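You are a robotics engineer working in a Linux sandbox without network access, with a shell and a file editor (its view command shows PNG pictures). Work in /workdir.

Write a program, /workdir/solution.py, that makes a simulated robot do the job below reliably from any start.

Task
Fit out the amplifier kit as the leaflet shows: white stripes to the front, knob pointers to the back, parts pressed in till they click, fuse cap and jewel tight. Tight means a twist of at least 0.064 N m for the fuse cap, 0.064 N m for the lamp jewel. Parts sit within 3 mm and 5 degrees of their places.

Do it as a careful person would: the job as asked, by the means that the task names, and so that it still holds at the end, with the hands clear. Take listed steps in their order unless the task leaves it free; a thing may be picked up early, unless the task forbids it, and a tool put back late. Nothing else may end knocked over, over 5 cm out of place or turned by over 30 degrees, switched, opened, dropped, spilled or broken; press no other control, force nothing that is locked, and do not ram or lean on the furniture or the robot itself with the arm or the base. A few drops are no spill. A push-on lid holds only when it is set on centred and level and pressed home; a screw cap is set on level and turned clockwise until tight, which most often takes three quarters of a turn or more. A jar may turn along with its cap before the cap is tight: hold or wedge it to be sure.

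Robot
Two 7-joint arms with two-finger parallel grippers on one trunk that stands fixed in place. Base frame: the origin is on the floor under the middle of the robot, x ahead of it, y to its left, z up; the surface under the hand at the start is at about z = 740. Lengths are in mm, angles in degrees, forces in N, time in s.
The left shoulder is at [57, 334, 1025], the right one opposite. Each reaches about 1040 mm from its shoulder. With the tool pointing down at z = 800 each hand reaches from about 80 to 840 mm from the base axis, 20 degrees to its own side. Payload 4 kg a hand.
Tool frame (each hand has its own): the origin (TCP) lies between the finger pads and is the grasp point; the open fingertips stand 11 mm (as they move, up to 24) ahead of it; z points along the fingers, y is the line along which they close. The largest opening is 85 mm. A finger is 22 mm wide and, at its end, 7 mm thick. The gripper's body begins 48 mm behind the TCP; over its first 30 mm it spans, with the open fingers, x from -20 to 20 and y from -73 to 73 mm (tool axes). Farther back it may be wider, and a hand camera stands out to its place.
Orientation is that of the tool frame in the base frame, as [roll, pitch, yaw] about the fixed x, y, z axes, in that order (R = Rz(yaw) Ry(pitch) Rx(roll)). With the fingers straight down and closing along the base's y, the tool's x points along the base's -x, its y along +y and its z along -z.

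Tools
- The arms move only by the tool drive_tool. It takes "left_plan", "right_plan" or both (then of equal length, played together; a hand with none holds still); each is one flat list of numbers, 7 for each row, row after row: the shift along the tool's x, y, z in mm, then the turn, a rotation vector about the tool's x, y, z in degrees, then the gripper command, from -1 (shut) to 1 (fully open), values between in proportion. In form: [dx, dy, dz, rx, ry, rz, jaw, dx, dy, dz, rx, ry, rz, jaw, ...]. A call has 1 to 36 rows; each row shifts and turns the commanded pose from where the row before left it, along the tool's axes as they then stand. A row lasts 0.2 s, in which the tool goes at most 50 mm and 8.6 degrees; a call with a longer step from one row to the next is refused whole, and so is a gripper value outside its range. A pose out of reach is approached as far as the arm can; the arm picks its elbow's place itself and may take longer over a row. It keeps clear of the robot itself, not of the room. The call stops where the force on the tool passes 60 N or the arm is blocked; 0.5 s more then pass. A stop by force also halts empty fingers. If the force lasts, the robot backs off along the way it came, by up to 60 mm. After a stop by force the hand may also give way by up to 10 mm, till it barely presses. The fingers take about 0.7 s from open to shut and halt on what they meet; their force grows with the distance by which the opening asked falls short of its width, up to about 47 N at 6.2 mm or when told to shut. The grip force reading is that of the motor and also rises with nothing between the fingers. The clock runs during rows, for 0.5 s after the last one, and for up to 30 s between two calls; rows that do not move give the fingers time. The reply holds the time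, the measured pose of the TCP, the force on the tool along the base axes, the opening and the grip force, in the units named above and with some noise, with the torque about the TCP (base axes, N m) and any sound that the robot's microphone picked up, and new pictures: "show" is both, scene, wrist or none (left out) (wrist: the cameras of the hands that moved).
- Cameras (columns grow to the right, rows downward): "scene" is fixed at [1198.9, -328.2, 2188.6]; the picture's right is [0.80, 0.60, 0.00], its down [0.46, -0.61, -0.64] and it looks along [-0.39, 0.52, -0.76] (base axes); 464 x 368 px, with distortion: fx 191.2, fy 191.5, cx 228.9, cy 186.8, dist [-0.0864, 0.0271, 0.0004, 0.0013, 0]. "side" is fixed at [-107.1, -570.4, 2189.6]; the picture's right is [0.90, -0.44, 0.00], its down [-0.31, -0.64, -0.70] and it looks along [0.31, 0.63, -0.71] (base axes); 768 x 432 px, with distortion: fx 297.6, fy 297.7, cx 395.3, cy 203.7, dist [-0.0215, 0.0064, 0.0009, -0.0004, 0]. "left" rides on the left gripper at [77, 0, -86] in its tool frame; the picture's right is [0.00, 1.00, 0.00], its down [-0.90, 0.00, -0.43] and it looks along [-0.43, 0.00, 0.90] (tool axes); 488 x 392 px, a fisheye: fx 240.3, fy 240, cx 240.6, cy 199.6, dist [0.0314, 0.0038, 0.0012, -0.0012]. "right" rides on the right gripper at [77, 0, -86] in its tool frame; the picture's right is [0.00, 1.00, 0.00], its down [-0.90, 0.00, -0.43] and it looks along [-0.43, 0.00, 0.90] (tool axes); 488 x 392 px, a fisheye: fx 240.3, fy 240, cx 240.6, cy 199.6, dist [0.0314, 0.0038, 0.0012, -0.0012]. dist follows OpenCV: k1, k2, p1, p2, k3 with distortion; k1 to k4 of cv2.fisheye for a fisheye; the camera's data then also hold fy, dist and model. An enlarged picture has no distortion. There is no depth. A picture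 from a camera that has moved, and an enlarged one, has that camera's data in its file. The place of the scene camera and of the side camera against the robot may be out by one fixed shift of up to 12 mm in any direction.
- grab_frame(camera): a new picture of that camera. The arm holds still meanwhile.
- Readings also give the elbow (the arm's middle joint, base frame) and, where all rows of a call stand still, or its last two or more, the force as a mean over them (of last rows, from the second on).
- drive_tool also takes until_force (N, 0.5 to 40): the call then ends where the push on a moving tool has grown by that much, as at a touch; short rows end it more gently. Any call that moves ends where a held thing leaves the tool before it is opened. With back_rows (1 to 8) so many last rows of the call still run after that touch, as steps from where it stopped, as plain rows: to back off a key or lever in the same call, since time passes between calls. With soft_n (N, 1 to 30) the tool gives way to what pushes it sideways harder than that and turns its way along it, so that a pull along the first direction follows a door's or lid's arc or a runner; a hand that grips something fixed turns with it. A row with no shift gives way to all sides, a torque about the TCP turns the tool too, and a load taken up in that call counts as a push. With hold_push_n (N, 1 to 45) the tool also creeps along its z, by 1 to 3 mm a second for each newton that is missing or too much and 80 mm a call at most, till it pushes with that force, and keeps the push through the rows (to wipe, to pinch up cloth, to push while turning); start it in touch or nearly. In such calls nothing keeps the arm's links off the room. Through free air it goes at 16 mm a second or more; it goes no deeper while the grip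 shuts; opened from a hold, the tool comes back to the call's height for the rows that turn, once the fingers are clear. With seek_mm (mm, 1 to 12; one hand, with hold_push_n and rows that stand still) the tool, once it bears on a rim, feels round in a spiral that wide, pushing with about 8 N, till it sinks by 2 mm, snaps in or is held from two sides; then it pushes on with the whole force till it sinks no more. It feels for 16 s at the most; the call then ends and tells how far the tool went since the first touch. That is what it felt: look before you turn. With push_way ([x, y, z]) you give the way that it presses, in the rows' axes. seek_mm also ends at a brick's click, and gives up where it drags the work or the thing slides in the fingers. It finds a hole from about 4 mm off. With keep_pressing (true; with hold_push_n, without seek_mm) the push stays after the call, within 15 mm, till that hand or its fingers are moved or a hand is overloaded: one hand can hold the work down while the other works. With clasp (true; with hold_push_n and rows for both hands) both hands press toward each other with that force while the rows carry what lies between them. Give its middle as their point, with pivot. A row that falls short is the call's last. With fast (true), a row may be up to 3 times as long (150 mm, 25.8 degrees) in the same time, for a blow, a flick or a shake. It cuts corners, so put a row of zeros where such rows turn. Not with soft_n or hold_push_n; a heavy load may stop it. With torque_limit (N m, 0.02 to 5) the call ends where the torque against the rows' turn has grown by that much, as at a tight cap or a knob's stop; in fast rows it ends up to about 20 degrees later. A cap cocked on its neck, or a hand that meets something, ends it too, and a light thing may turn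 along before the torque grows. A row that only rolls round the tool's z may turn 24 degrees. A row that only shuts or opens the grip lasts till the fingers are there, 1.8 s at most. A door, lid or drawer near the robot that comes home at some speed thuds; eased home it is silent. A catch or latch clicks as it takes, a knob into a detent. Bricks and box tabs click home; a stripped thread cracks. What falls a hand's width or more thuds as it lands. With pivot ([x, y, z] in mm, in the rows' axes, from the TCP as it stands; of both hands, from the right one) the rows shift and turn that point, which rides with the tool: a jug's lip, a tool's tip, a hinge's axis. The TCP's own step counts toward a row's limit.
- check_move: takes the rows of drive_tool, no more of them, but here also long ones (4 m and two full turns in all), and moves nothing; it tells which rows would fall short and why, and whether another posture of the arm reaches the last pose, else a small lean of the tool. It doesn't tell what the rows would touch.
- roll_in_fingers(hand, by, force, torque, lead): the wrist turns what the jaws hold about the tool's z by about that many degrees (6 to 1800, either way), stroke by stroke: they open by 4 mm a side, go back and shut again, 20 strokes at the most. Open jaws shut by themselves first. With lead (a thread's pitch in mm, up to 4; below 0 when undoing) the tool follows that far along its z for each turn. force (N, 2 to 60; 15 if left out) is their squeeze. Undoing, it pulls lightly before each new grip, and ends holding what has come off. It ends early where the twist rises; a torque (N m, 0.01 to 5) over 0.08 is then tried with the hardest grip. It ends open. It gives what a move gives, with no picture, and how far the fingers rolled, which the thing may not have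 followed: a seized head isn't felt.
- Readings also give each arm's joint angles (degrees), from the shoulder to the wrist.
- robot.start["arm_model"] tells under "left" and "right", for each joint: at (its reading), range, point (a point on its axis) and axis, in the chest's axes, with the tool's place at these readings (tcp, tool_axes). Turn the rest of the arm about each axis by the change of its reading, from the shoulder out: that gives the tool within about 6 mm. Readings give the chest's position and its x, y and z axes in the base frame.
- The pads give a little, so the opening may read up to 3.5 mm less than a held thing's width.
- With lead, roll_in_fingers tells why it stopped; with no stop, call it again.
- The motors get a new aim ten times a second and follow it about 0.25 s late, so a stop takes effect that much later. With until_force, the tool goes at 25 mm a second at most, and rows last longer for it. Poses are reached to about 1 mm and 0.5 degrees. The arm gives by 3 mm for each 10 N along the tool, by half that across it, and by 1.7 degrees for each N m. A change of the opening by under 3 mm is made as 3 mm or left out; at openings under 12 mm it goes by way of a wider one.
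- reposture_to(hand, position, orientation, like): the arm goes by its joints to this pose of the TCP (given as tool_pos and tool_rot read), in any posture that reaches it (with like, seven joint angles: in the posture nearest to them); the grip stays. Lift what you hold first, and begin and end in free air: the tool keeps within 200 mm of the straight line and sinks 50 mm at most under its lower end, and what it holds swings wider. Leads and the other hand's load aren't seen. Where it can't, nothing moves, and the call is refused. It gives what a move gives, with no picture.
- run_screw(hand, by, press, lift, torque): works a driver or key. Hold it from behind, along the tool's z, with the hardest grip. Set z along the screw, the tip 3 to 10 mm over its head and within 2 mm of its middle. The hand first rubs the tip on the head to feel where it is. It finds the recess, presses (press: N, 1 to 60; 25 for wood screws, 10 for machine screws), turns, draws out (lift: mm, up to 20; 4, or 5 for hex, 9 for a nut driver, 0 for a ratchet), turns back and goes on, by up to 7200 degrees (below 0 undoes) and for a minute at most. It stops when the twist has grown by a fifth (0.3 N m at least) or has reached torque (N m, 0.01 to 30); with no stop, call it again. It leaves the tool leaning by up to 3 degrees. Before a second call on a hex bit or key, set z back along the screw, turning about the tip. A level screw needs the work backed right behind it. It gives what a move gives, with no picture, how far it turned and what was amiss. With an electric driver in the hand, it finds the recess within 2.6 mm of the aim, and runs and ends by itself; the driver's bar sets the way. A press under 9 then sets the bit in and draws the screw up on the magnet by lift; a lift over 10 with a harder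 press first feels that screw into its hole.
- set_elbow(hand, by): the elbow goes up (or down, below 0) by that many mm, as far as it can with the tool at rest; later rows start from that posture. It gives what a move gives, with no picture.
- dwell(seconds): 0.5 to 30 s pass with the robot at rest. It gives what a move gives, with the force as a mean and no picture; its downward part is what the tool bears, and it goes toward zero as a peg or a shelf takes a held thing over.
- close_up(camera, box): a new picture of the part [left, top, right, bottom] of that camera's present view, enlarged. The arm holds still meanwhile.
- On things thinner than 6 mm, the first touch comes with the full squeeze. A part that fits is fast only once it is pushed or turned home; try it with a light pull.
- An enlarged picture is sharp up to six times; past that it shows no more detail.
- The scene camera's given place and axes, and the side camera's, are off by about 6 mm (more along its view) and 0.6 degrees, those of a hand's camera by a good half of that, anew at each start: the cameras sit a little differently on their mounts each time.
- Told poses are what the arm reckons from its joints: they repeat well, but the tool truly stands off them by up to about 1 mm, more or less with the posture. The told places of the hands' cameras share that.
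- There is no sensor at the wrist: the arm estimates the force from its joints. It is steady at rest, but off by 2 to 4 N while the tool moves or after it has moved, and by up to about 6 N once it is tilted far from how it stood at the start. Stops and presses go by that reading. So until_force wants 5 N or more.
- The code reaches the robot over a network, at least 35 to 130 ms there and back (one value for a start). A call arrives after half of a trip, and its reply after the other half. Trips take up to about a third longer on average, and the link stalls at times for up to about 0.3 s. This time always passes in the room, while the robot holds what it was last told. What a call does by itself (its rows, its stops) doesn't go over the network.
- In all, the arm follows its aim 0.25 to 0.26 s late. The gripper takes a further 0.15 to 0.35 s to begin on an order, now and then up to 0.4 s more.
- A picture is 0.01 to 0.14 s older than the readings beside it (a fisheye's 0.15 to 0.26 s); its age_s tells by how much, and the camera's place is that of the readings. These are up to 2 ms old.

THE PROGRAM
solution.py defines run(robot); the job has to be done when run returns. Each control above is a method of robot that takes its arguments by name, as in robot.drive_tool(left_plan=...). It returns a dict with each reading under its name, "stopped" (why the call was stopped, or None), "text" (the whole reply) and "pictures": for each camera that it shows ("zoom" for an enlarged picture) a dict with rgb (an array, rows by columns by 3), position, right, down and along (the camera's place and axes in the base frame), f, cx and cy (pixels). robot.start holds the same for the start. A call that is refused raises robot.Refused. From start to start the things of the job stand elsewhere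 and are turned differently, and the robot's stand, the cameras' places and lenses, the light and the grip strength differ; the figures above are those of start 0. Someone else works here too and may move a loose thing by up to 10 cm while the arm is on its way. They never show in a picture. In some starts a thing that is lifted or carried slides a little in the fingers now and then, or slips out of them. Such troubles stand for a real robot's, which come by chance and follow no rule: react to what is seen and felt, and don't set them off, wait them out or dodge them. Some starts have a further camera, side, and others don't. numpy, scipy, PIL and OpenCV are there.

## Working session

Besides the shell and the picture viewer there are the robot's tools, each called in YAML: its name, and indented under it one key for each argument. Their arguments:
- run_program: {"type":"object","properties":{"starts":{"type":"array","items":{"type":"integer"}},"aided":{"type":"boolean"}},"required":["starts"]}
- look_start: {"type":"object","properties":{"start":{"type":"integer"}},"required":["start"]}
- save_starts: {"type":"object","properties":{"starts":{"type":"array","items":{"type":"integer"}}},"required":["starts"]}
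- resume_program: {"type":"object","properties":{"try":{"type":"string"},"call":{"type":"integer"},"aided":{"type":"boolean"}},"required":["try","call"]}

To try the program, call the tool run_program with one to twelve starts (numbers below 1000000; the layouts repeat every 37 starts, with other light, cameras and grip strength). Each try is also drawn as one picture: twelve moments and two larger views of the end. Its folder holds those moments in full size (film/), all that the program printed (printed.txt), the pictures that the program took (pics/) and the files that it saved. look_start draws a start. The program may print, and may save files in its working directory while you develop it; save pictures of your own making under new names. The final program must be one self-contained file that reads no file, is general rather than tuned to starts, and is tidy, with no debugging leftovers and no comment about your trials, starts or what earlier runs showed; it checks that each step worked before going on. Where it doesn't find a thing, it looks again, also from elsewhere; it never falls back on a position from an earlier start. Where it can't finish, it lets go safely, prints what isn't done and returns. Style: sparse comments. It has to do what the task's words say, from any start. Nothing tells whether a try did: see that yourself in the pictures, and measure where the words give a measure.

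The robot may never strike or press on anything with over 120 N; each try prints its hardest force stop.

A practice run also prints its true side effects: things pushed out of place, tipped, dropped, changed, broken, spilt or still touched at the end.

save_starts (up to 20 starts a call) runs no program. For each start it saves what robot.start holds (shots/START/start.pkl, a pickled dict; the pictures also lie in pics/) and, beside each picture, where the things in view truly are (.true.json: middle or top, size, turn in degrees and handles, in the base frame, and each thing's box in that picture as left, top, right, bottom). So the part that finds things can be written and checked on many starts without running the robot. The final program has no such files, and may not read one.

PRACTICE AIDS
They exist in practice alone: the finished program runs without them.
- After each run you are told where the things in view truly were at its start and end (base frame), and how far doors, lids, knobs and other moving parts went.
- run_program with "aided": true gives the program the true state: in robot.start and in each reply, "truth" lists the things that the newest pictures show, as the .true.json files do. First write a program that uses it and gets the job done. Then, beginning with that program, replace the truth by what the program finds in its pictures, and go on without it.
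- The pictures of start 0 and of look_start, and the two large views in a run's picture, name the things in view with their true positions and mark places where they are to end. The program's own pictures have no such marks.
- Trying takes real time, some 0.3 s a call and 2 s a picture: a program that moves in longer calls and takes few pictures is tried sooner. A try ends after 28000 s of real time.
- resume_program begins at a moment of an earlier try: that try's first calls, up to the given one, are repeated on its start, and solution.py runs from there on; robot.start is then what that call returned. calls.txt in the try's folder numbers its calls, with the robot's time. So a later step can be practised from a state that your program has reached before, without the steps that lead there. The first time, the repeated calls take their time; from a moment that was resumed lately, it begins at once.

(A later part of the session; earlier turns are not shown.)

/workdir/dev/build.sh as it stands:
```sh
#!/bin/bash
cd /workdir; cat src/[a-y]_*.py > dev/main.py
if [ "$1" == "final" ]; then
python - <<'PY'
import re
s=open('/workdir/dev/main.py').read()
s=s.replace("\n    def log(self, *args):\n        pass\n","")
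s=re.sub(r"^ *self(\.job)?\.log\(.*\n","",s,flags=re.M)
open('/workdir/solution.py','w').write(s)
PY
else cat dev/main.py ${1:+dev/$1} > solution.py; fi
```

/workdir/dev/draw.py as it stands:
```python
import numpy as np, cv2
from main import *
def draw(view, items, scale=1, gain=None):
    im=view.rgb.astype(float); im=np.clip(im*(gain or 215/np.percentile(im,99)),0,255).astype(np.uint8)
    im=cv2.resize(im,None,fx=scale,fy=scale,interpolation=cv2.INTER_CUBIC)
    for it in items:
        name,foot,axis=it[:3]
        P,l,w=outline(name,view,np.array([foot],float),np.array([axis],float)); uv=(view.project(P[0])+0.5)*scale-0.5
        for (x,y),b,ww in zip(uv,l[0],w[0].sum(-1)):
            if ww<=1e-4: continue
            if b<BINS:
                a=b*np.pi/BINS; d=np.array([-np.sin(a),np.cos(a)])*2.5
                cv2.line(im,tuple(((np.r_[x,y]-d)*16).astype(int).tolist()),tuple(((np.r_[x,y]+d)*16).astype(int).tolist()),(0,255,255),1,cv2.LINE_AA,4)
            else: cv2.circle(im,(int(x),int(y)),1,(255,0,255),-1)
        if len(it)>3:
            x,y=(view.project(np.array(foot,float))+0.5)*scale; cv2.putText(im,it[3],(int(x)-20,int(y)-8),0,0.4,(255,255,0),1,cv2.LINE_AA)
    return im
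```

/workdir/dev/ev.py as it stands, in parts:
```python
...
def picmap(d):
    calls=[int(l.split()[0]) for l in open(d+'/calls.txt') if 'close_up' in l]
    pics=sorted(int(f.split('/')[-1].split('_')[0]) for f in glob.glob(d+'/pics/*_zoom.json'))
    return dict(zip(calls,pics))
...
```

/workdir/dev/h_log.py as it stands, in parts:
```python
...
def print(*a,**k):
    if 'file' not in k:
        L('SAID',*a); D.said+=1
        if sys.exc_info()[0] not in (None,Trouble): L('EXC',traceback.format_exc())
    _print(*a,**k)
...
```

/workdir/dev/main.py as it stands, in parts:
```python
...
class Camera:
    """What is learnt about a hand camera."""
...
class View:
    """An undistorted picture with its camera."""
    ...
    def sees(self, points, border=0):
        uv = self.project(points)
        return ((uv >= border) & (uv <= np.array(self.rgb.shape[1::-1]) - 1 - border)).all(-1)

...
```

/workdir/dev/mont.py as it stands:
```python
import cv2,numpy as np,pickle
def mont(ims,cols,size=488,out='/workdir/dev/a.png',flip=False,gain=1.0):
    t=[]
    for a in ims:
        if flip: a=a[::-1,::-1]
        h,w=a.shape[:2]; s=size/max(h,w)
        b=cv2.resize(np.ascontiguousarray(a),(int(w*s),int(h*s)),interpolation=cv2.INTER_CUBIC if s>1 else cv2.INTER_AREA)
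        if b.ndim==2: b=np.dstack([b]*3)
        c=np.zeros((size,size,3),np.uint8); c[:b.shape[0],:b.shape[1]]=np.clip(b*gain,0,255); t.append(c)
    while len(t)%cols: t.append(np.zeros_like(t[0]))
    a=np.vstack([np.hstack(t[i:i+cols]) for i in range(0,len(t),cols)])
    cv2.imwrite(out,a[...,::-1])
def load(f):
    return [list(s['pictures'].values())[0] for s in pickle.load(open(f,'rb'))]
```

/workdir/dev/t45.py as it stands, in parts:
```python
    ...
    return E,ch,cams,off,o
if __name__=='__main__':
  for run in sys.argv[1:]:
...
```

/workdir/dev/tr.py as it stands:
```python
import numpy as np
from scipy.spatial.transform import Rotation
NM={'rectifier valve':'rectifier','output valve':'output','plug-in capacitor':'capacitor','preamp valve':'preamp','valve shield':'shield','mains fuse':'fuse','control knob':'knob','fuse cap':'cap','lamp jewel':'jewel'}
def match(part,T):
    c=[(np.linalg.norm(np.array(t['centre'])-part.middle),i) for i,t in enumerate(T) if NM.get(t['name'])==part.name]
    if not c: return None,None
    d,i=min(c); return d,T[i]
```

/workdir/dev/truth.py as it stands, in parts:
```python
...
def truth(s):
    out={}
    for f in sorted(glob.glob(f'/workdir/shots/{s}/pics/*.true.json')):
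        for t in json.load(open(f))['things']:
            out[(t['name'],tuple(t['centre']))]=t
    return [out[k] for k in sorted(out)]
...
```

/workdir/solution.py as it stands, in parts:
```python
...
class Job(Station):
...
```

resume_program:
  try: "049_start69237"
  call: 850
  aided: true

```text
start 69237: the program crashed; ended at 1543 s after 0 calls; force stops 0; side effects: none; picture: runs/050_start69237/film.png
truly, at the start (base frame, mm): amplifier chassis middle [620.0, 5.0, 799.0], turned -6.0 degrees; output valve middle [782.0, 419.0, 795.0], turned -78.0 degrees; output valve middle [764.0, 289.0, 795.0], turned -133.0 degrees; rectifier valve middle [773.0, 354.0, 797.0], turned -48.0 degrees; plug-in capacitor middle [717.0, 428.0, 782.0], turned -113.0 degrees; plug-in capacitor middle [699.0, 298.0, 782.0], turned -68.0 degrees; preamp valve middle [708.0, 363.0, 781.0], turned -148.0 degrees; preamp valve middle [652.0, 437.0, 781.0], turned -88.0 degrees; preamp valve middle [643.0, 372.0, 781.0], turned -58.0 degrees; preamp valve middle [634.0, 307.0, 781.0], turned -123.0 degrees; valve shield middle [761.0, -209.0, 786.0], turned -80.0 degrees; valve shield middle [772.0, -274.0, 786.0], turned -80.0 degrees; valve shield middle [784.0, -338.0, 786.0], turned -80.0 degrees; valve shield middle [719.0, -350.0, 786.0], turned -80.0 degrees; control knob middle [697.0, -216.0, 755.0], turned -55.0 degrees; control knob middle [714.0, -256.0, 755.0], turned -120.0 degrees
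truly, at the end (base frame, mm): amplifier chassis middle [620.0, 5.0, 799.0], turned -6.0 degrees; output valve middle [627.0, 68.0, 847.0], turned -6.0 degrees; output valve middle [698.0, 61.0, 847.0], turned -8.0 degrees; rectifier valve middle [555.0, 76.0, 850.0], turned -5.0 degrees; plug-in capacitor middle [460.0, 13.0, 835.0], turned -6.0 degrees; plug-in capacitor middle [779.0, -19.0, 835.0], turned -6.0 degrees; preamp valve middle [530.0, 10.0, 834.0], turned -6.0 degrees; preamp valve middle [650.0, -2.0, 834.0], turned -7.0 degrees; preamp valve middle [590.0, 4.0, 834.0], turned -6.0 degrees; preamp valve middle [709.0, -8.0, 834.0], turned -5.0 degrees; valve shield middle [590.0, 4.0, 836.0], turned 59.0 degrees; valve shield middle [650.0, -2.0, 836.0], turned -86.0 degrees; valve shield middle [709.0, -8.0, 836.0], turned -80.0 degrees; valve shield middle [530.0, 10.0, 836.0], turned -174.0 degrees; control knob middle [703.0, -70.0, 807.0], turned -6.0 degrees; control knob middle [643.0, -64.0, 807.0], turned -6.0 degrees
Traceback (most recent call last):
  File "solution.py", line 1952, in run
    job=Job(robot); b=job.bench
  File "solution.py", line 1578, in __init__
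    super().__init__(robot)
    ~~~~~~~~~~~~~~~~^^^^^^^
  File "solution.py", line 1346, in __init__
    self.hands, self.bench = [Hand(self, 0), Hand(self, 1)], Bench()
                              ~~~~^^^^^^^^^
  File "solution.py", line 921, in __init__
    self.lens, self.camera = self.robot.start['pictures'][self.name], Camera()
                             ~~~~~~~~~~~~~~~~~~~~~~~~~~~~^^^^^^^^^^^
KeyError: 'left'
```

```bash
cd /workdir; python - <<'E'
s=open('dev/x_inspect.py').read()
s=s.replace("    job=Job(robot); b=job.bench\n","    robot.start['pictures']={h:robot.grab_frame(camera=h)['pictures'][h] for h in ('left','right')}\n    job=Job(robot); b=job.bench\n")
open('dev/x_inspect.py','w').write(s)
E
dev/build.sh x_inspect.py; cat dev/h_resume.py | head -20
```

```text
def restore(job, run, call):
    """Restores the job from the last snapshot at or before that call."""
    evs=[]
    with open(f'/workdir/runs/{run}/events.pkl','rb') as f:
        while True:
            try: evs.append(pickle.load(f))
            except Exception: break
    s=[e for e in evs if e['kind']=='survey'][0]
    for h,(fix,cast) in zip(job.hands,s['fixes']): h.camera.fix,h.camera.offset,h.camera.cast=fix[:6],np.r_[fix,0,0,0][6:9],cast
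    e=[e for e in evs if e['kind']=='state' and e['call']<=call][-1]; b=job.bench
    b.chassis,b.block,b.tray,b.stand=[f and Frame(*f) for f in e['frames']]; b.back=e['back']; b.parts=[Part(*p) for p in e['parts']]
    for h,m in zip(job.hands,e['misses']): h.misses=m
    job.astray=e['astray']; D.calls=call+3
    EV('survey',views=[],fixes=s['fixes'],**bpack(b))
def resume(run_name, call, places=None):
    global run, PLACES
    Job.survey=lambda job: restore(job,run_name,call)
    if places:
        due=Job.is_due
```

resume_program:
  try: "049_start69237"
  call: 850
  aided: true

```text
start 69237: the program ran to its end; ended at 1685 s after 103 calls; force stops 0; side effects: none; picture: runs/051_start69237/film.png
truly, at the start (base frame, mm): amplifier chassis middle [620.0, 5.0, 799.0], turned -6.0 degrees; output valve middle [782.0, 419.0, 795.0], turned -78.0 degrees; output valve middle [764.0, 289.0, 795.0], turned -133.0 degrees; rectifier valve middle [773.0, 354.0, 797.0], turned -48.0 degrees; plug-in capacitor middle [717.0, 428.0, 782.0], turned -113.0 degrees; plug-in capacitor middle [699.0, 298.0, 782.0], turned -68.0 degrees; preamp valve middle [708.0, 363.0, 781.0], turned -148.0 degrees; preamp valve middle [652.0, 437.0, 781.0], turned -88.0 degrees; preamp valve middle [643.0, 372.0, 781.0], turned -58.0 degrees; preamp valve middle [634.0, 307.0, 781.0], turned -123.0 degrees; valve shield middle [761.0, -209.0, 786.0], turned -80.0 degrees; valve shield middle [772.0, -274.0, 786.0], turned -80.0 degrees; valve shield middle [784.0, -338.0, 786.0], turned -80.0 degrees; valve shield middle [719.0, -350.0, 786.0], turned -80.0 degrees; control knob middle [697.0, -216.0, 755.0], turned -55.0 degrees; control knob middle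 [714.0, -256.0, 755.0], turned -120.0 degrees
truly, at the end (base frame, mm): amplifier chassis middle [620.0, 5.0, 799.0], turned -6.0 degrees; output valve middle [627.0, 68.0, 847.0], turned -6.0 degrees; output valve middle [698.0, 61.0, 847.0], turned -8.0 degrees; rectifier valve middle [555.0, 76.0, 850.0], turned -5.0 degrees; plug-in capacitor middle [460.0, 13.0, 835.0], turned -6.0 degrees; plug-in capacitor middle [779.0, -19.0, 835.0], turned -6.0 degrees; preamp valve middle [650.0, -2.0, 834.0], turned -7.0 degrees; preamp valve middle [709.0, -8.0, 834.0], turned -5.0 degrees; valve shield middle [590.0, 4.0, 836.0], turned 59.0 degrees; valve shield middle [650.0, -2.0, 836.0], turned -86.0 degrees; valve shield middle [709.0, -8.0, 836.0], turned -80.0 degrees; valve shield middle [530.0, 10.0, 836.0], turned -174.0 degrees; control knob middle [703.0, -70.0, 807.0], turned -6.0 degrees; control knob middle [643.0, -64.0, 807.0], turned -6.0 degrees; control knob middle [524.0, -52.0, 807.0], turned -7.0 degrees; control knob middle [584.0, -58.0, 807.0], turned -5.0 degrees
fuse unlisted; cap [ 0.4 -1.3 -2.7] t0; jewel [ 0.2  0.6 -2. ] t0; knob [ 0.4 -0.8  0. ] t0 -1d; knob [ 0.7 -0.5  0. ] t0 +1d; knob [ 0.1 -0.2  0. ] t0 +0d; knob [0.4 0.  0. ] t0 +0d
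cap twist [0.52, 0.44, 0.36]
jewel twist [0.24, 0.3, 0.34]
```

```bash
cd /workdir; cp dev/final_v1.py solution.py; md5sum solution.py
```

```text
42c627ad6b94087c68b8ca9d1ae29c99  solution.py
```

run_program:
  starts: [39328,45065,15578,25752,34467,70107,58885,41864,44200,32240,31230]
  aided: false

```text
start 39328: the program ran to its end; ended at 1349 s after 804 calls; force stops 0; side effects: none; picture: runs/052_start39328/film.png
truly, at the start (base frame, mm): amplifier chassis middle [527.0, 51.0, 799.0], turned 174.0 degrees; output valve middle [685.0, 361.0, 795.0], turned -77.0 degrees; output valve middle [668.0, 230.0, 795.0], turned -132.0 degrees; rectifier valve middle [676.0, 296.0, 797.0], turned -47.0 degrees; plug-in capacitor middle [619.0, 370.0, 782.0], turned -112.0 degrees; plug-in capacitor middle [602.0, 239.0, 782.0], turned -67.0 degrees; preamp valve middle [611.0, 304.0, 781.0], turned -147.0 degrees; preamp valve middle [554.0, 378.0, 781.0], turned -87.0 degrees; preamp valve middle [545.0, 313.0, 781.0], turned -57.0 degrees; preamp valve middle [537.0, 247.0, 781.0], turned -122.0 degrees; valve shield middle [709.0, -262.0, 786.0], turned -96.0 degrees; valve shield middle [702.0, -328.0, 786.0], turned -96.0 degrees; valve shield middle [696.0, -393.0, 786.0], turned -96.0 degrees; valve shield middle [630.0, -387.0, 786.0], turned -96.0 degrees; control knob middle [646.0, -252.0, 755.0], turned -71.0 degrees; control knob middle [652.0, -294.0, 755.0], turned -136.0 degrees
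truly, at the end (base frame, mm): amplifier chassis middle [527.0, 51.0, 799.0], turned 174.0 degrees; output valve middle [448.0, -5.0, 847.0], turned 174.0 degrees; output valve middle [520.0, -12.0, 847.0], turned 174.0 degrees; rectifier valve middle [591.0, -20.0, 850.0], turned 173.0 degrees; plug-in capacitor middle [368.0, 77.0, 835.0], turned 174.0 degrees; plug-in capacitor middle [686.0, 42.0, 835.0], turned 173.0 degrees; preamp valve middle [616.0, 45.0, 834.0], turned 173.0 degrees; preamp valve middle [497.0, 58.0, 834.0], turned 174.0 degrees; preamp valve middle [557.0, 52.0, 834.0], turned 174.0 degrees; preamp valve middle [438.0, 65.0, 834.0], turned 174.0 degrees; valve shield middle [557.0, 52.0, 836.0], turned -5.0 degrees; valve shield middle [616.0, 45.0, 836.0], turned 36.0 degrees; valve shield middle [438.0, 65.0, 836.0], turned -11.0 degrees; valve shield middle [497.0, 58.0, 836.0], turned -11.0 degrees; control knob middle [444.0, 127.0, 807.0], turned 174.0 degrees; control knob middle [564.0, 114.0, 807.0], turned 176.0 degrees

start 45065: the program ran to its end; ended at 2253 s after 1265 calls; force stops 0; side effects: none; picture: runs/052_start45065/film.png
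truly, at the start (base frame, mm): amplifier chassis middle [533.0, -3.0, 799.0], turned -90.0 degrees; mains fuse middle [537.0, -260.0, 762.0], turned -91.0 degrees; output valve middle [694.0, 435.0, 758.0], turned -97.0 degrees; output valve middle [676.0, 249.0, 795.0], turned -125.0 degrees; rectifier valve middle [676.0, 315.0, 797.0], turned -40.0 degrees; plug-in capacitor middle [610.0, 381.0, 782.0], turned -105.0 degrees; plug-in capacitor middle [610.0, 249.0, 782.0], turned -60.0 degrees; preamp valve middle [610.0, 315.0, 781.0], turned -140.0 degrees; preamp valve middle [544.0, 381.0, 781.0], turned -80.0 degrees; preamp valve middle [544.0, 315.0, 781.0], turned -50.0 degrees; preamp valve middle [544.0, 249.0, 781.0], turned -115.0 degrees; valve shield middle [669.0, -264.0, 786.0], turned -91.0 degrees; valve shield middle [667.0, -330.0, 786.0], turned -91.0 degrees; valve shield middle [665.0, -396.0, 786.0], turned -91.0 degrees; valve shield middle [599.0, -394.0, 786.0], turned -91.0 degrees; control knob middle [605.0, -258.0, 755.0], turned -66.0 degrees
truly, at the end (base frame, mm): amplifier chassis middle [533.0, -3.0, 799.0], turned -90.0 degrees; mains fuse middle [464.0, 159.0, 812.0], turned 107.0 degrees; output valve middle [596.0, -75.0, 847.0], turned -92.0 degrees; output valve middle [597.0, -3.0, 847.0], turned -90.0 degrees; rectifier valve middle [597.0, 69.0, 850.0], turned -91.0 degrees; plug-in capacitor middle [526.0, 157.0, 835.0], turned -91.0 degrees; plug-in capacitor middle [609.0, 229.0, 787.0], turned -56.0 degrees; preamp valve middle [528.0, -33.0, 834.0], turned -89.0 degrees; preamp valve middle [529.0, 27.0, 834.0], turned -91.0 degrees; preamp valve middle [529.0, 87.0, 834.0], turned -90.0 degrees; preamp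 valve middle [528.0, -93.0, 834.0], turned -91.0 degrees; valve shield middle [529.0, 27.0, 836.0], turned 91.0 degrees; valve shield middle [529.0, 87.0, 836.0], turned 132.0 degrees; valve shield middle [528.0, -93.0, 836.0], turned 92.0 degrees; valve shield middle [528.0, -33.0, 836.0], turned 93.0 degrees; control knob middle [466.0, -93.0, 807.0], turned -91.0 degrees
output: it is not where it was
capacitor: the left hand was stopped: stopped in row 4 (left hand): the held thing left the tool; the commanded pose is now the measured one
capacitor: it is not where it was
capacitor: it is not where it was
capacitor: it is not where it was
capacitor: it is not where it was
capacitor: it is not where it was
capacitor: it is not where it was
capacitor: it is not where it was
knob: it is not where it was
Not done: the capacitor at 160, -8 mm on the chassis

start 15578: the program ran to its end; ended at 1508 s after 858 calls; force stops 0; side effects: none; picture: runs/052_start15578/film.png
truly, at the start (base frame, mm): amplifier chassis middle [604.0, 70.0, 799.0], turned -92.0 degrees; mains fuse middle [594.0, -189.0, 762.0], turned -90.0 degrees; output valve middle [726.0, 481.0, 795.0], turned -70.0 degrees; output valve middle [726.0, 349.0, 795.0], turned -125.0 degrees; rectifier valve middle [726.0, 415.0, 797.0], turned -40.0 degrees; plug-in capacitor middle [660.0, 481.0, 782.0], turned -105.0 degrees; plug-in capacitor middle [660.0, 349.0, 782.0], turned -60.0 degrees; preamp valve middle [660.0, 415.0, 781.0], turned -140.0 degrees; preamp valve middle [540.0, 552.0, 754.0], turned -140.0 degrees; preamp valve middle [594.0, 415.0, 781.0], turned -50.0 degrees; preamp valve middle [594.0, 349.0, 781.0], turned -115.0 degrees; valve shield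 middle [726.0, -189.0, 786.0], turned -90.0 degrees; valve shield middle [726.0, -255.0, 786.0], turned -90.0 degrees; valve shield middle [726.0, -321.0, 786.0], turned -90.0 degrees; valve shield middle [660.0, -321.0, 786.0], turned -90.0 degrees; control knob middle [662.0, -185.0, 755.0], turned -65.0 degrees
truly, at the end (base frame, mm): amplifier chassis middle [604.0, 70.0, 799.0], turned -92.0 degrees; mains fuse middle [540.0, 234.0, 812.0], turned -177.0 degrees; output valve middle [668.0, 67.0, 847.0], turned -92.0 degrees; output valve middle [665.0, -5.0, 847.0], turned -92.0 degrees; rectifier valve middle [670.0, 139.0, 850.0], turned -92.0 degrees; plug-in capacitor middle [590.0, -90.0, 835.0], turned -92.0 degrees; plug-in capacitor middle [602.0, 230.0, 835.0], turned -93.0 degrees; preamp valve middle [603.0, 160.0, 834.0], turned -93.0 degrees; preamp valve middle [597.0, -20.0, 834.0], turned -92.0 degrees; preamp valve middle [601.0, 100.0, 834.0], turned -92.0 degrees; preamp valve middle [599.0, 40.0, 834.0], turned -92.0 degrees; valve shield middle [601.0, 100.0, 836.0], turned -127.0 degrees; valve shield middle [603.0, 160.0, 836.0], turned -172.0 degrees; valve shield middle [597.0, -20.0, 836.0], turned 91.0 degrees; valve shield middle [599.0, 40.0, 836.0], turned 92.0 degrees; control knob middle [535.0, -18.0, 807.0], turned -92.0 degrees
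preamp: it is not where it was

start 25752: the program ran to its end; ended at 1665 s after 915 calls; force stops 0; side effects: none; picture: runs/052_start25752/film.png
truly, at the start (base frame, mm): amplifier chassis middle [559.0, 22.0, 799.0], turned -90.0 degrees; mains fuse middle [582.0, -235.0, 762.0], turned -89.0 degrees; output valve middle [708.0, 417.0, 795.0], turned -66.0 degrees; output valve middle [717.0, 286.0, 795.0], turned -121.0 degrees; rectifier valve middle [713.0, 352.0, 797.0], turned -36.0 degrees; plug-in capacitor middle [660.0, 479.0, 777.0], turned 90.0 degrees; plug-in capacitor middle [652.0, 281.0, 782.0], turned -56.0 degrees; preamp valve middle [647.0, 347.0, 781.0], turned -136.0 degrees; preamp valve middle [568.0, 530.0, 754.0], turned -110.0 degrees; preamp valve middle [581.0, 342.0, 781.0], turned -46.0 degrees; preamp valve middle [586.0, 276.0, 781.0], turned -111.0 degrees; valve shield middle [714.0, -234.0, 786.0], turned -89.0 degrees; valve shield middle [715.0, -300.0, 786.0], turned -89.0 degrees; valve shield middle [716.0, -366.0, 786.0], turned -89.0 degrees; valve shield middle [650.0, -366.0, 786.0], turned -89.0 degrees; control knob middle [650.0, -230.0, 755.0], turned -64.0 degrees
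truly, at the end (base frame, mm): amplifier chassis middle [559.0, 22.0, 799.0], turned -90.0 degrees; mains fuse middle [491.0, 185.0, 812.0], turned 120.0 degrees; output valve middle [623.0, 22.0, 847.0], turned -90.0 degrees; output valve middle [623.0, -50.0, 847.0], turned -90.0 degrees; rectifier valve middle [624.0, 94.0, 850.0], turned -91.0 degrees; plug-in capacitor middle [550.0, -138.0, 835.0], turned -90.0 degrees; plug-in capacitor middle [552.0, 182.0, 835.0], turned -91.0 degrees; preamp valve middle [556.0, 112.0, 834.0], turned -91.0 degrees; preamp valve middle [554.0, -68.0, 834.0], turned -90.0 degrees; preamp valve middle [555.0, 52.0, 834.0], turned -91.0 degrees; preamp valve middle [555.0, -8.0, 834.0], turned -91.0 degrees; valve shield middle [556.0, 112.0, 836.0], turned 131.0 degrees; valve shield middle [555.0, 52.0, 836.0], turned 91.0 degrees; valve shield middle [554.0, -68.0, 836.0], turned 92.0 degrees; valve shield middle [555.0, -8.0, 836.0], turned 92.0 degrees; control knob middle [492.0, -67.0, 807.0], turned -91.0 degrees

start 34467: the program ran to its end; ended at 2849 s after 1746 calls; force stops 0; side effects: none; picture: runs/052_start34467/film.png
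truly, at the start (base frame, mm): amplifier chassis middle [715.0, -120.0, 799.0], turned 80.0 degrees; mains fuse middle [633.0, -394.0, 762.0], turned -87.0 degrees; output valve middle [776.0, 281.0, 795.0], turned -70.0 degrees; output valve middle [776.0, 149.0, 795.0], turned -125.0 degrees; rectifier valve middle [776.0, 215.0, 797.0], turned -40.0 degrees; plug-in capacitor middle [710.0, 281.0, 782.0], turned -105.0 degrees; plug-in capacitor middle [710.0, 149.0, 782.0], turned -60.0 degrees; preamp valve middle [710.0, 215.0, 781.0], turned -140.0 degrees; preamp valve middle [591.0, 225.0, 754.0], turned -9.0 degrees; preamp valve middle [767.0, 362.0, 754.0], turned 68.0 degrees; preamp valve middle [644.0, 149.0, 781.0], turned -115.0 degrees; valve shield middle [765.0, -386.0, 786.0], turned -87.0 degrees; valve shield middle [769.0, -452.0, 786.0], turned -87.0 degrees; valve shield middle [779.0, -527.0, 786.0], turned -30.0 degrees; valve shield middle [706.0, -522.0, 786.0], turned -87.0 degrees; control knob middle [701.0, -386.0, 755.0], turned -62.0 degrees
truly, at the end (base frame, mm): amplifier chassis middle [709.0, -122.0, 799.0], turned 78.0 degrees; mains fuse middle [744.0, -294.0, 812.0], turned -99.0 degrees; output valve middle [660.0, -38.0, 847.0], turned 78.0 degrees; output valve middle [646.0, -109.0, 847.0], turned 78.0 degrees; rectifier valve middle [631.0, -179.0, 850.0], turned 78.0 degrees; plug-in capacitor middle [684.0, -280.0, 835.0], turned 78.0 degrees; plug-in capacitor middle [749.0, 33.0, 835.0], turned 79.0 degrees; preamp valve middle [706.0, -152.0, 834.0], turned 76.0 degrees; preamp valve middle [731.0, -35.0, 834.0], turned 77.0 degrees; preamp valve middle [719.0, -93.0, 834.0], turned 78.0 degrees; preamp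 valve middle [694.0, -211.0, 834.0], turned 78.0 degrees; valve shield middle [706.0, -152.0, 836.0], turned -133.0 degrees; valve shield middle [719.0, -93.0, 836.0], turned -33.0 degrees; valve shield middle [731.0, -35.0, 836.0], turned 23.0 degrees; valve shield middle [694.0, -211.0, 836.0], turned -94.0 degrees; control knob middle [779.0, -106.0, 807.0], turned 79.0 degrees
preamp: its mark is not to be seen
preamp: its mark is not to be seen
preamp: its mark is not to be seen
knob: it does not come off
knob: it does not come off
knob: it does not come off
knob: the right hand was stopped: stopped in row 6 (right hand): the arm was blocked; the commanded pose is now the measured one

start 70107: the program ran to its end; ended at 1517 s after 834 calls; force stops 0; side effects: none; picture: runs/052_start70107/film.png
truly, at the start (base frame, mm): amplifier chassis middle [527.0, -26.0, 799.0], turned -92.0 degrees; mains fuse middle [553.0, -287.0, 762.0], turned -90.0 degrees; output valve middle [679.0, 373.0, 795.0], turned -68.0 degrees; output valve middle [683.0, 241.0, 795.0], turned -123.0 degrees; rectifier valve middle [681.0, 307.0, 797.0], turned -38.0 degrees; plug-in capacitor middle [613.0, 371.0, 782.0], turned -103.0 degrees; plug-in capacitor middle [617.0, 239.0, 782.0], turned -58.0 degrees; preamp valve middle [615.0, 305.0, 781.0], turned -138.0 degrees; preamp valve middle [488.0, 377.0, 754.0], turned -14.0 degrees; preamp valve middle [549.0, 303.0, 781.0], turned -48.0 degrees; preamp valve middle [551.0, 237.0, 781.0], turned -113.0 degrees; valve shield middle [691.0, -293.0, 786.0], turned -17.0 degrees; valve shield middle [685.0, -353.0, 786.0], turned -90.0 degrees; valve shield middle [685.0, -419.0, 786.0], turned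 -90.0 degrees; valve shield middle [619.0, -419.0, 786.0], turned -90.0 degrees; control knob middle [621.0, -283.0, 755.0], turned -65.0 degrees
truly, at the end (base frame, mm): amplifier chassis middle [527.0, -26.0, 799.0], turned -92.0 degrees; mains fuse middle [462.0, 139.0, 812.0], turned 119.0 degrees; output valve middle [591.0, -28.0, 847.0], turned -92.0 degrees; output valve middle [589.0, -99.0, 847.0], turned -94.0 degrees; rectifier valve middle [593.0, 44.0, 850.0], turned -92.0 degrees; plug-in capacitor middle [515.0, -185.0, 835.0], turned -92.0 degrees; plug-in capacitor middle [524.0, 134.0, 835.0], turned -92.0 degrees; preamp valve middle [524.0, 4.0, 834.0], turned -91.0 degrees; preamp valve middle [521.0, -116.0, 834.0], turned -92.0 degrees; preamp valve middle [526.0, 64.0, 834.0], turned -91.0 degrees; preamp valve middle [523.0, -56.0, 834.0], turned -92.0 degrees; valve shield middle [524.0, 4.0, 836.0], turned 161.0 degrees; valve shield middle [526.0, 64.0, 836.0], turned 136.0 degrees; valve shield middle [521.0, -116.0, 836.0], turned 89.0 degrees; valve shield middle [523.0, -56.0, 836.0], turned 89.0 degrees; control knob middle [459.0, -114.0, 807.0], turned -92.0 degrees

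start 58885: the program ran to its end; ended at 1657 s after 962 calls; force stops 0; side effects: none; picture: runs/052_start58885/film.png
truly, at the start (base frame, mm): amplifier chassis middle [579.0, 146.0, 799.0], turned 173.0 degrees; mains fuse middle [589.0, -189.0, 762.0], turned -84.0 degrees; output valve middle [726.0, 481.0, 795.0], turned -70.0 degrees; output valve middle [726.0, 349.0, 795.0], turned -125.0 degrees; rectifier valve middle [726.0, 415.0, 797.0], turned -40.0 degrees; plug-in capacitor middle [660.0, 481.0, 782.0], turned -105.0 degrees; plug-in capacitor middle [660.0, 349.0, 782.0], turned -60.0 degrees; preamp valve middle [540.0, 351.0, 754.0], turned -10.0 degrees; preamp valve middle [539.0, 490.0, 754.0], turned -6.0 degrees; preamp valve middle [594.0, 415.0, 781.0], turned -50.0 degrees; preamp valve middle [594.0, 349.0, 781.0], turned -115.0 degrees; valve shield middle [720.0, -175.0, 786.0], turned -84.0 degrees; valve shield middle [727.0, -241.0, 786.0], turned -84.0 degrees; valve shield middle [743.0, -315.0, 786.0], turned -4.0 degrees; valve shield middle [668.0, -313.0, 786.0], turned -84.0 degrees; control knob middle [656.0, -178.0, 755.0], turned -59.0 degrees
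truly, at the end (base frame, mm): amplifier chassis middle [579.0, 146.0, 799.0], turned 173.0 degrees; mains fuse middle [748.0, 196.0, 812.0], turned 168.0 degrees; output valve middle [500.0, 91.0, 847.0], turned 173.0 degrees; output valve middle [571.0, 82.0, 847.0], turned 173.0 degrees; rectifier valve middle [643.0, 74.0, 850.0], turned 173.0 degrees; plug-in capacitor middle [421.0, 173.0, 835.0], turned 173.0 degrees; plug-in capacitor middle [739.0, 135.0, 835.0], turned 174.0 degrees; preamp valve middle [550.0, 153.0, 834.0], turned 173.0 degrees; preamp valve middle [490.0, 160.0, 834.0], turned 172.0 degrees; preamp valve middle [669.0, 139.0, 834.0], turned 173.0 degrees; preamp valve middle [609.0, 146.0, 834.0], turned 174.0 degrees; valve shield middle [669.0, 139.0, 836.0], turned -2.0 degrees; valve shield middle [609.0, 146.0, 836.0], turned -1.0 degrees; valve shield middle [490.0, 160.0, 836.0], turned 78.0 degrees; valve shield middle [550.0, 153.0, 836.0], turned 1.0 degrees; control knob middle [497.0, 222.0, 807.0], turned 173.0 degrees
knob: it is not where it was

start 41864: the program ran to its end; ended at 1607 s after 891 calls; force stops 0; side effects: none; picture: runs/052_start41864/film.png
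truly, at the start (base frame, mm): amplifier chassis middle [561.0, 22.0, 799.0], turned -87.0 degrees; output valve middle [726.0, 431.0, 795.0], turned -70.0 degrees; output valve middle [726.0, 299.0, 795.0], turned -125.0 degrees; rectifier valve middle [726.0, 365.0, 797.0], turned -40.0 degrees; plug-in capacitor middle [660.0, 431.0, 782.0], turned -105.0 degrees; plug-in capacitor middle [660.0, 299.0, 782.0], turned -60.0 degrees; preamp valve middle [660.0, 365.0, 781.0], turned -140.0 degrees; preamp valve middle [642.0, 531.0, 754.0], turned 86.0 degrees; preamp valve middle [538.0, 370.0, 754.0], turned -19.0 degrees; preamp valve middle [594.0, 299.0, 781.0], turned -115.0 degrees; valve shield middle [736.0, -251.0, 786.0], turned -91.0 degrees; valve shield middle [734.0, -317.0, 786.0], turned -91.0 degrees; valve shield middle [742.0, -376.0, 786.0], turned 152.0 degrees; valve shield middle [667.0, -382.0, 786.0], turned -91.0 degrees; control knob middle [672.0, -246.0, 755.0], turned -66.0 degrees; control knob middle [681.0, -288.0, 755.0], turned -131.0 degrees
truly, at the end (base frame, mm): amplifier chassis middle [561.0, 22.0, 799.0], turned -87.0 degrees; output valve middle [625.0, 25.0, 847.0], turned -87.0 degrees; output valve middle [628.0, -47.0, 847.0], turned -90.0 degrees; rectifier valve middle [622.0, 97.0, 850.0], turned -87.0 degrees; plug-in capacitor middle [560.0, -138.0, 835.0], turned -88.0 degrees; plug-in capacitor middle [546.0, 182.0, 835.0], turned -88.0 degrees; preamp valve middle [553.0, 112.0, 834.0], turned -87.0 degrees; preamp valve middle [559.0, -8.0, 834.0], turned -88.0 degrees; preamp valve middle [561.0, -68.0, 834.0], turned -88.0 degrees; preamp valve middle [556.0, 52.0, 834.0], turned -87.0 degrees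; valve shield middle [559.0, -8.0, 836.0], turned 92.0 degrees; valve shield middle [556.0, 52.0, 836.0], turned 92.0 degrees; valve shield middle [561.0, -68.0, 836.0], turned -25.0 degrees; valve shield middle [553.0, 112.0, 836.0], turned 91.0 degrees; control knob middle [499.0, -71.0, 807.0], turned -87.0 degrees; control knob middle [494.0, 49.0, 807.0], turned -88.0 degrees

start 44200: the program ran to its end; ended at 1715 s after 937 calls; force stops 0; side effects: none; picture: runs/052_start44200/film.png
truly, at the start (base frame, mm): amplifier chassis middle [687.0, 22.0, 799.0], turned -81.0 degrees; mains fuse middle [646.0, -242.0, 762.0], turned -90.0 degrees; output valve middle [776.0, 431.0, 795.0], turned -70.0 degrees; output valve middle [776.0, 299.0, 795.0], turned -125.0 degrees; rectifier valve middle [776.0, 365.0, 797.0], turned -40.0 degrees; plug-in capacitor middle [710.0, 431.0, 782.0], turned -105.0 degrees; plug-in capacitor middle [710.0, 299.0, 782.0], turned -60.0 degrees; preamp valve middle [587.0, 453.0, 754.0], turned 145.0 degrees; preamp valve middle [767.0, 509.0, 754.0], turned 83.0 degrees; preamp valve middle [644.0, 365.0, 781.0], turned -50.0 degrees; preamp valve middle [644.0, 299.0, 781.0], turned -115.0 degrees; valve shield middle [778.0, -241.0, 786.0], turned -90.0 degrees; valve shield middle [779.0, -307.0, 786.0], turned -90.0 degrees; valve shield middle [779.0, -373.0, 786.0], turned -90.0 degrees; valve shield middle [714.0, -373.0, 786.0], turned -90.0 degrees; control knob middle [714.0, -237.0, 755.0], turned -65.0 degrees
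truly, at the end (base frame, mm): amplifier chassis middle [687.0, 22.0, 799.0], turned -81.0 degrees; output valve middle [750.0, 33.0, 847.0], turned -81.0 degrees; output valve middle [762.0, -38.0, 847.0], turned -83.0 degrees; rectifier valve middle [739.0, 104.0, 850.0], turned -80.0 degrees; plug-in capacitor middle [705.0, -137.0, 835.0], turned -80.0 degrees; plug-in capacitor middle [653.0, 179.0, 835.0], turned -81.0 degrees; preamp valve middle [698.0, -67.0, 834.0], turned -81.0 degrees; preamp valve middle [688.0, -8.0, 834.0], turned -80.0 degrees; preamp valve middle [669.0, 111.0, 834.0], turned -81.0 degrees; preamp valve middle [678.0, 51.0, 834.0], turned -81.0 degrees; valve shield middle [669.0, 111.0, 836.0], turned -135.0 degrees; valve shield middle [678.0, 51.0, 836.0], turned -15.0 degrees; valve shield middle [698.0, -67.0, 836.0], turned -40.0 degrees; valve shield middle [688.0, -8.0, 836.0], turned -105.0 degrees; control knob middle [637.0, -77.0, 807.0], turned -80.0 degrees; control knob middle [617.0, 41.0, 807.0], turned -79.0 degrees

start 32240: the program ran to its end; ended at 1894 s after 1006 calls; force stops 0; side effects: none; picture: runs/052_start32240/film.png
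truly, at the start (base frame, mm): amplifier chassis middle [532.0, -55.0, 799.0], turned -7.0 degrees; mains fuse middle [530.0, -394.0, 762.0], turned -80.0 degrees; output valve middle [709.0, 337.0, 759.0], turned 157.0 degrees; output valve middle [676.0, 149.0, 795.0], turned -125.0 degrees; rectifier valve middle [676.0, 215.0, 797.0], turned -40.0 degrees; plug-in capacitor middle [610.0, 281.0, 782.0], turned -105.0 degrees; plug-in capacitor middle [610.0, 149.0, 782.0], turned -60.0 degrees; preamp valve middle [610.0, 215.0, 781.0], turned -140.0 degrees; preamp valve middle [593.0, 379.0, 754.0], turned 57.0 degrees; preamp valve middle [544.0, 215.0, 781.0], turned -50.0 degrees; preamp valve middle [488.0, 137.0, 754.0], turned 178.0 degrees; valve shield middle [660.0, -372.0, 786.0], turned -80.0 degrees; valve shield middle [671.0, -437.0, 786.0], turned -80.0 degrees; valve shield middle [682.0, -502.0, 786.0], turned -80.0 degrees; valve shield middle [617.0, -513.0, 786.0], turned -80.0 degrees; control knob middle [597.0, -379.0, 755.0], turned -55.0 degrees
truly, at the end (base frame, mm): amplifier chassis middle [532.0, -55.0, 799.0], turned -7.0 degrees; mains fuse middle [364.0, -106.0, 812.0], turned -74.0 degrees; output valve middle [611.0, 0.0, 847.0], turned -7.0 degrees; output valve middle [540.0, 8.0, 847.0], turned -5.0 degrees; rectifier valve middle [468.0, 17.0, 850.0], turned -7.0 degrees; plug-in capacitor middle [690.0, -82.0, 835.0], turned -7.0 degrees; plug-in capacitor middle [372.0, -44.0, 835.0], turned -7.0 degrees; preamp valve middle [502.0, -56.0, 834.0], turned -6.0 degrees; preamp valve middle [621.0, -70.0, 834.0], turned -7.0 degrees; preamp valve middle [442.0, -49.0, 834.0], turned -7.0 degrees; preamp valve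 middle [561.0, -63.0, 834.0], turned -6.0 degrees; valve shield middle [502.0, -56.0, 836.0], turned -177.0 degrees; valve shield middle [442.0, -49.0, 836.0], turned -129.0 degrees; valve shield middle [561.0, -63.0, 836.0], turned -177.0 degrees; valve shield middle [621.0, -70.0, 836.0], turned 180.0 degrees; control knob middle [614.0, -131.0, 807.0], turned -7.0 degrees
preamp: it is not where it was
preamp: the fingers closed to 18.1 mm

start 31230: the program ran to its end; ended at 1480 s after 837 calls; force stops 0; side effects: none; picture: runs/052_start31230/film.png
truly, at the start (base frame, mm): amplifier chassis middle [589.0, 28.0, 799.0], turned -89.0 degrees; output valve middle [710.0, 425.0, 795.0], turned -68.0 degrees; output valve middle [716.0, 294.0, 795.0], turned -123.0 degrees; rectifier valve middle [713.0, 360.0, 797.0], turned -38.0 degrees; plug-in capacitor middle [726.0, 516.0, 757.0], turned -90.0 degrees; plug-in capacitor middle [650.0, 291.0, 782.0], turned -58.0 degrees; preamp valve middle [647.0, 357.0, 781.0], turned -138.0 degrees; preamp valve middle [578.0, 420.0, 781.0], turned -78.0 degrees; preamp valve middle [581.0, 354.0, 781.0], turned -48.0 degrees; preamp valve middle [584.0, 288.0, 781.0], turned -113.0 degrees; valve shield middle [750.0, -247.0, 786.0], turned -89.0 degrees; valve shield middle [751.0, -313.0, 786.0], turned -89.0 degrees; valve shield middle [752.0, -379.0, 786.0], turned -89.0 degrees; valve shield middle [686.0, -380.0, 786.0], turned -89.0 degrees; control knob middle [686.0, -244.0, 755.0], turned -64.0 degrees; control knob middle [697.0, -286.0, 755.0], turned -129.0 degrees
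truly, at the end (base frame, mm): amplifier chassis middle [589.0, 28.0, 799.0], turned -89.0 degrees; output valve middle [653.0, 29.0, 847.0], turned -92.0 degrees; output valve middle [655.0, -43.0, 847.0], turned -89.0 degrees; rectifier valve middle [652.0, 101.0, 850.0], turned -89.0 degrees; plug-in capacitor middle [585.0, -132.0, 835.0], turned -88.0 degrees; plug-in capacitor middle [578.0, 188.0, 835.0], turned -89.0 degrees; preamp valve middle [586.0, -2.0, 834.0], turned -89.0 degrees; preamp valve middle [585.0, 58.0, 834.0], turned -89.0 degrees; preamp valve middle [584.0, 118.0, 834.0], turned -90.0 degrees; preamp valve middle [587.0, -62.0, 834.0], turned -90.0 degrees; valve shield middle [586.0, -2.0, 836.0], turned 44.0 degrees; valve shield middle [585.0, 58.0, 836.0], turned 93.0 degrees; valve shield middle [587.0, -62.0, 836.0], turned 47.0 degrees; valve shield middle [584.0, 118.0, 836.0], turned 92.0 degrees; control knob middle [525.0, -63.0, 807.0], turned -89.0 degrees; control knob middle [523.0, 57.0, 807.0], turned -89.0 degrees
```

```bash
cd /workdir; md5sum solution.py
cd dev; python check.py 052 39328:527,51,174 15578:604,70,-92 25752:559,22,-90 34467:709,-122,78 70107:527,-26,-92 58885:579,146,173 41864:561,22,-87 44200:687,22,-81 32240:532,-55,-7 31230:589,28,-89 | sed -E 's/[0-9.]+raw\///g'
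```

```text
42c627ad6b94087c68b8ca9d1ae29c99  solution.py
39328 c 3.9 | k +1.6d | k +1.7d | k -1.0d | k -0.5d | j 2.1
15578 c 2.0 | k +0.6d | k +0.0d | k +1.1d | k +0.1d | j 3.6raw
25752 c 1.4 | k -0.5d | k -0.6d | k +0.5d | k -0.6d | j 4.5
34467 c 3.6 | k -169.7d s0.4 | k -0.1d | k +1.0d | k 0.1/+0.7d | j 2.7
70107 c 2.6 | k +1.8d | k +0.3d | k -0.1d | k -0.5d | j 0.9raw
58885 c 4.3 | k +1.7d | k -0.5d | k +2.3d | k -0.8d | j 4.7raw
41864 c 1.8 | k +1.5d | k -0.7d | k -0.4d | k -0.3d | j 1.9raw
44200 c 2.5 | k +0.6d | k +1.9d | k +0.1d | k +0.9d | j 2.2raw
32240 c 2.3raw | k +0.5d | k +0.2d | k +0.5d | k +0.3d | j 3.1raw
31230 c 2.1 | k +0.3d | k -0.1d | k -0.0d | k -0.1d | j 1.9raw
```

View /workdir/dev/a.png

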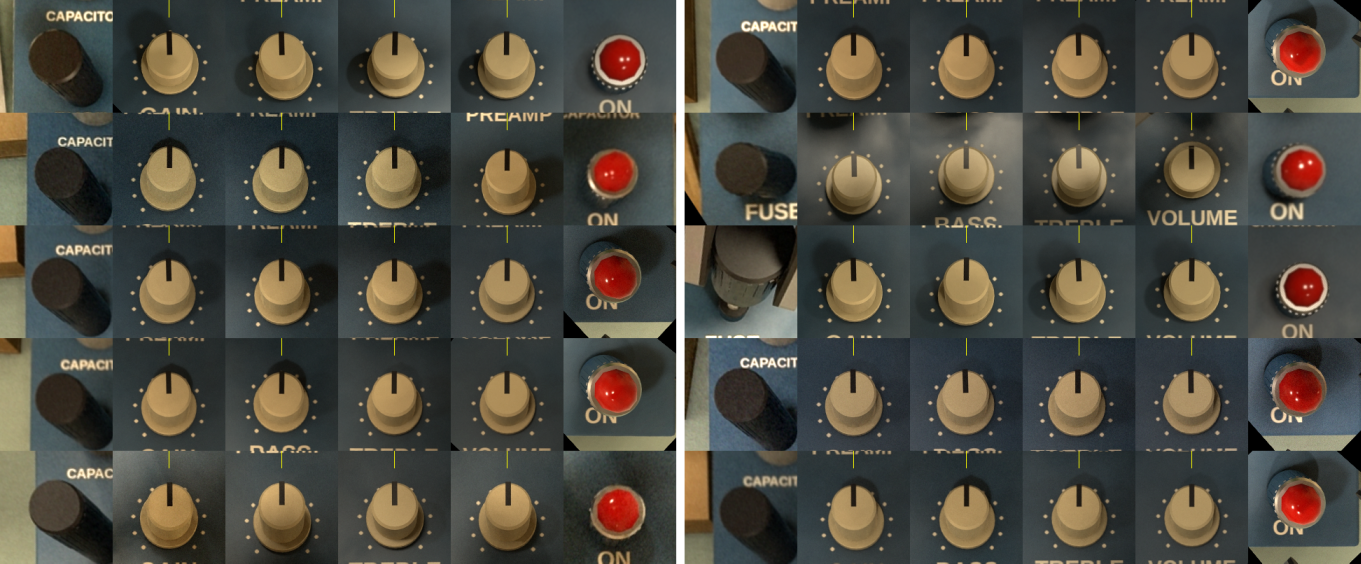

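```bash
cd /workdir/dev; cat > t61.py <<'E'
from ev import *
def pics(run):
    d=f'/workdir/runs/{run}'; pm=picmap(d); out=[]
    for c,n in pm.items():
        b=f'{d}/pics/{n:03d}_zoom'; pic={k:(np.array(v) if isinstance(v,list) else v) for k,v in json.load(open(b+'.json')).items()}
        pic['rgb']=np.array(Image.open(b+'.png').convert('RGB')); v=View(pic,Camera()); v.call=c; out.append(v)
    return out
def lab(v):
    a=np.clip(v.rgb*(170/np.percentile(v.rgb,97)),0,255).astype(np.uint8).copy(); cv2.putText(a,str(v.call),(5,45),0,1.6,(255,255,0),3); return a
if __name__=='__main__':
    V=pics('052_start45065'); p=np.array([609,229,787.])
    c=[v for v in V if v.sees(p,60) and v.f/np.linalg.norm(v.eye-p)>2.2 and v.call>150]
    print([v.call for v in c])
    mont([lab(v) for v in c[:18]],6,230)
E
python t61.py
```

```text
[258, 261, 264, 294, 297, 300, 303, 352, 355, 358, 361, 387, 397, 412, 415, 418, 433, 436, 439, 458, 461, 464, 480, 484, 494, 498, 501, 504, 549, 552, 555, 558, 561, 577, 580, 589, 592, 595, 598, 640, 645, 648, 665, 668, 677, 681, 684, 687, 690, 706, 709]
```

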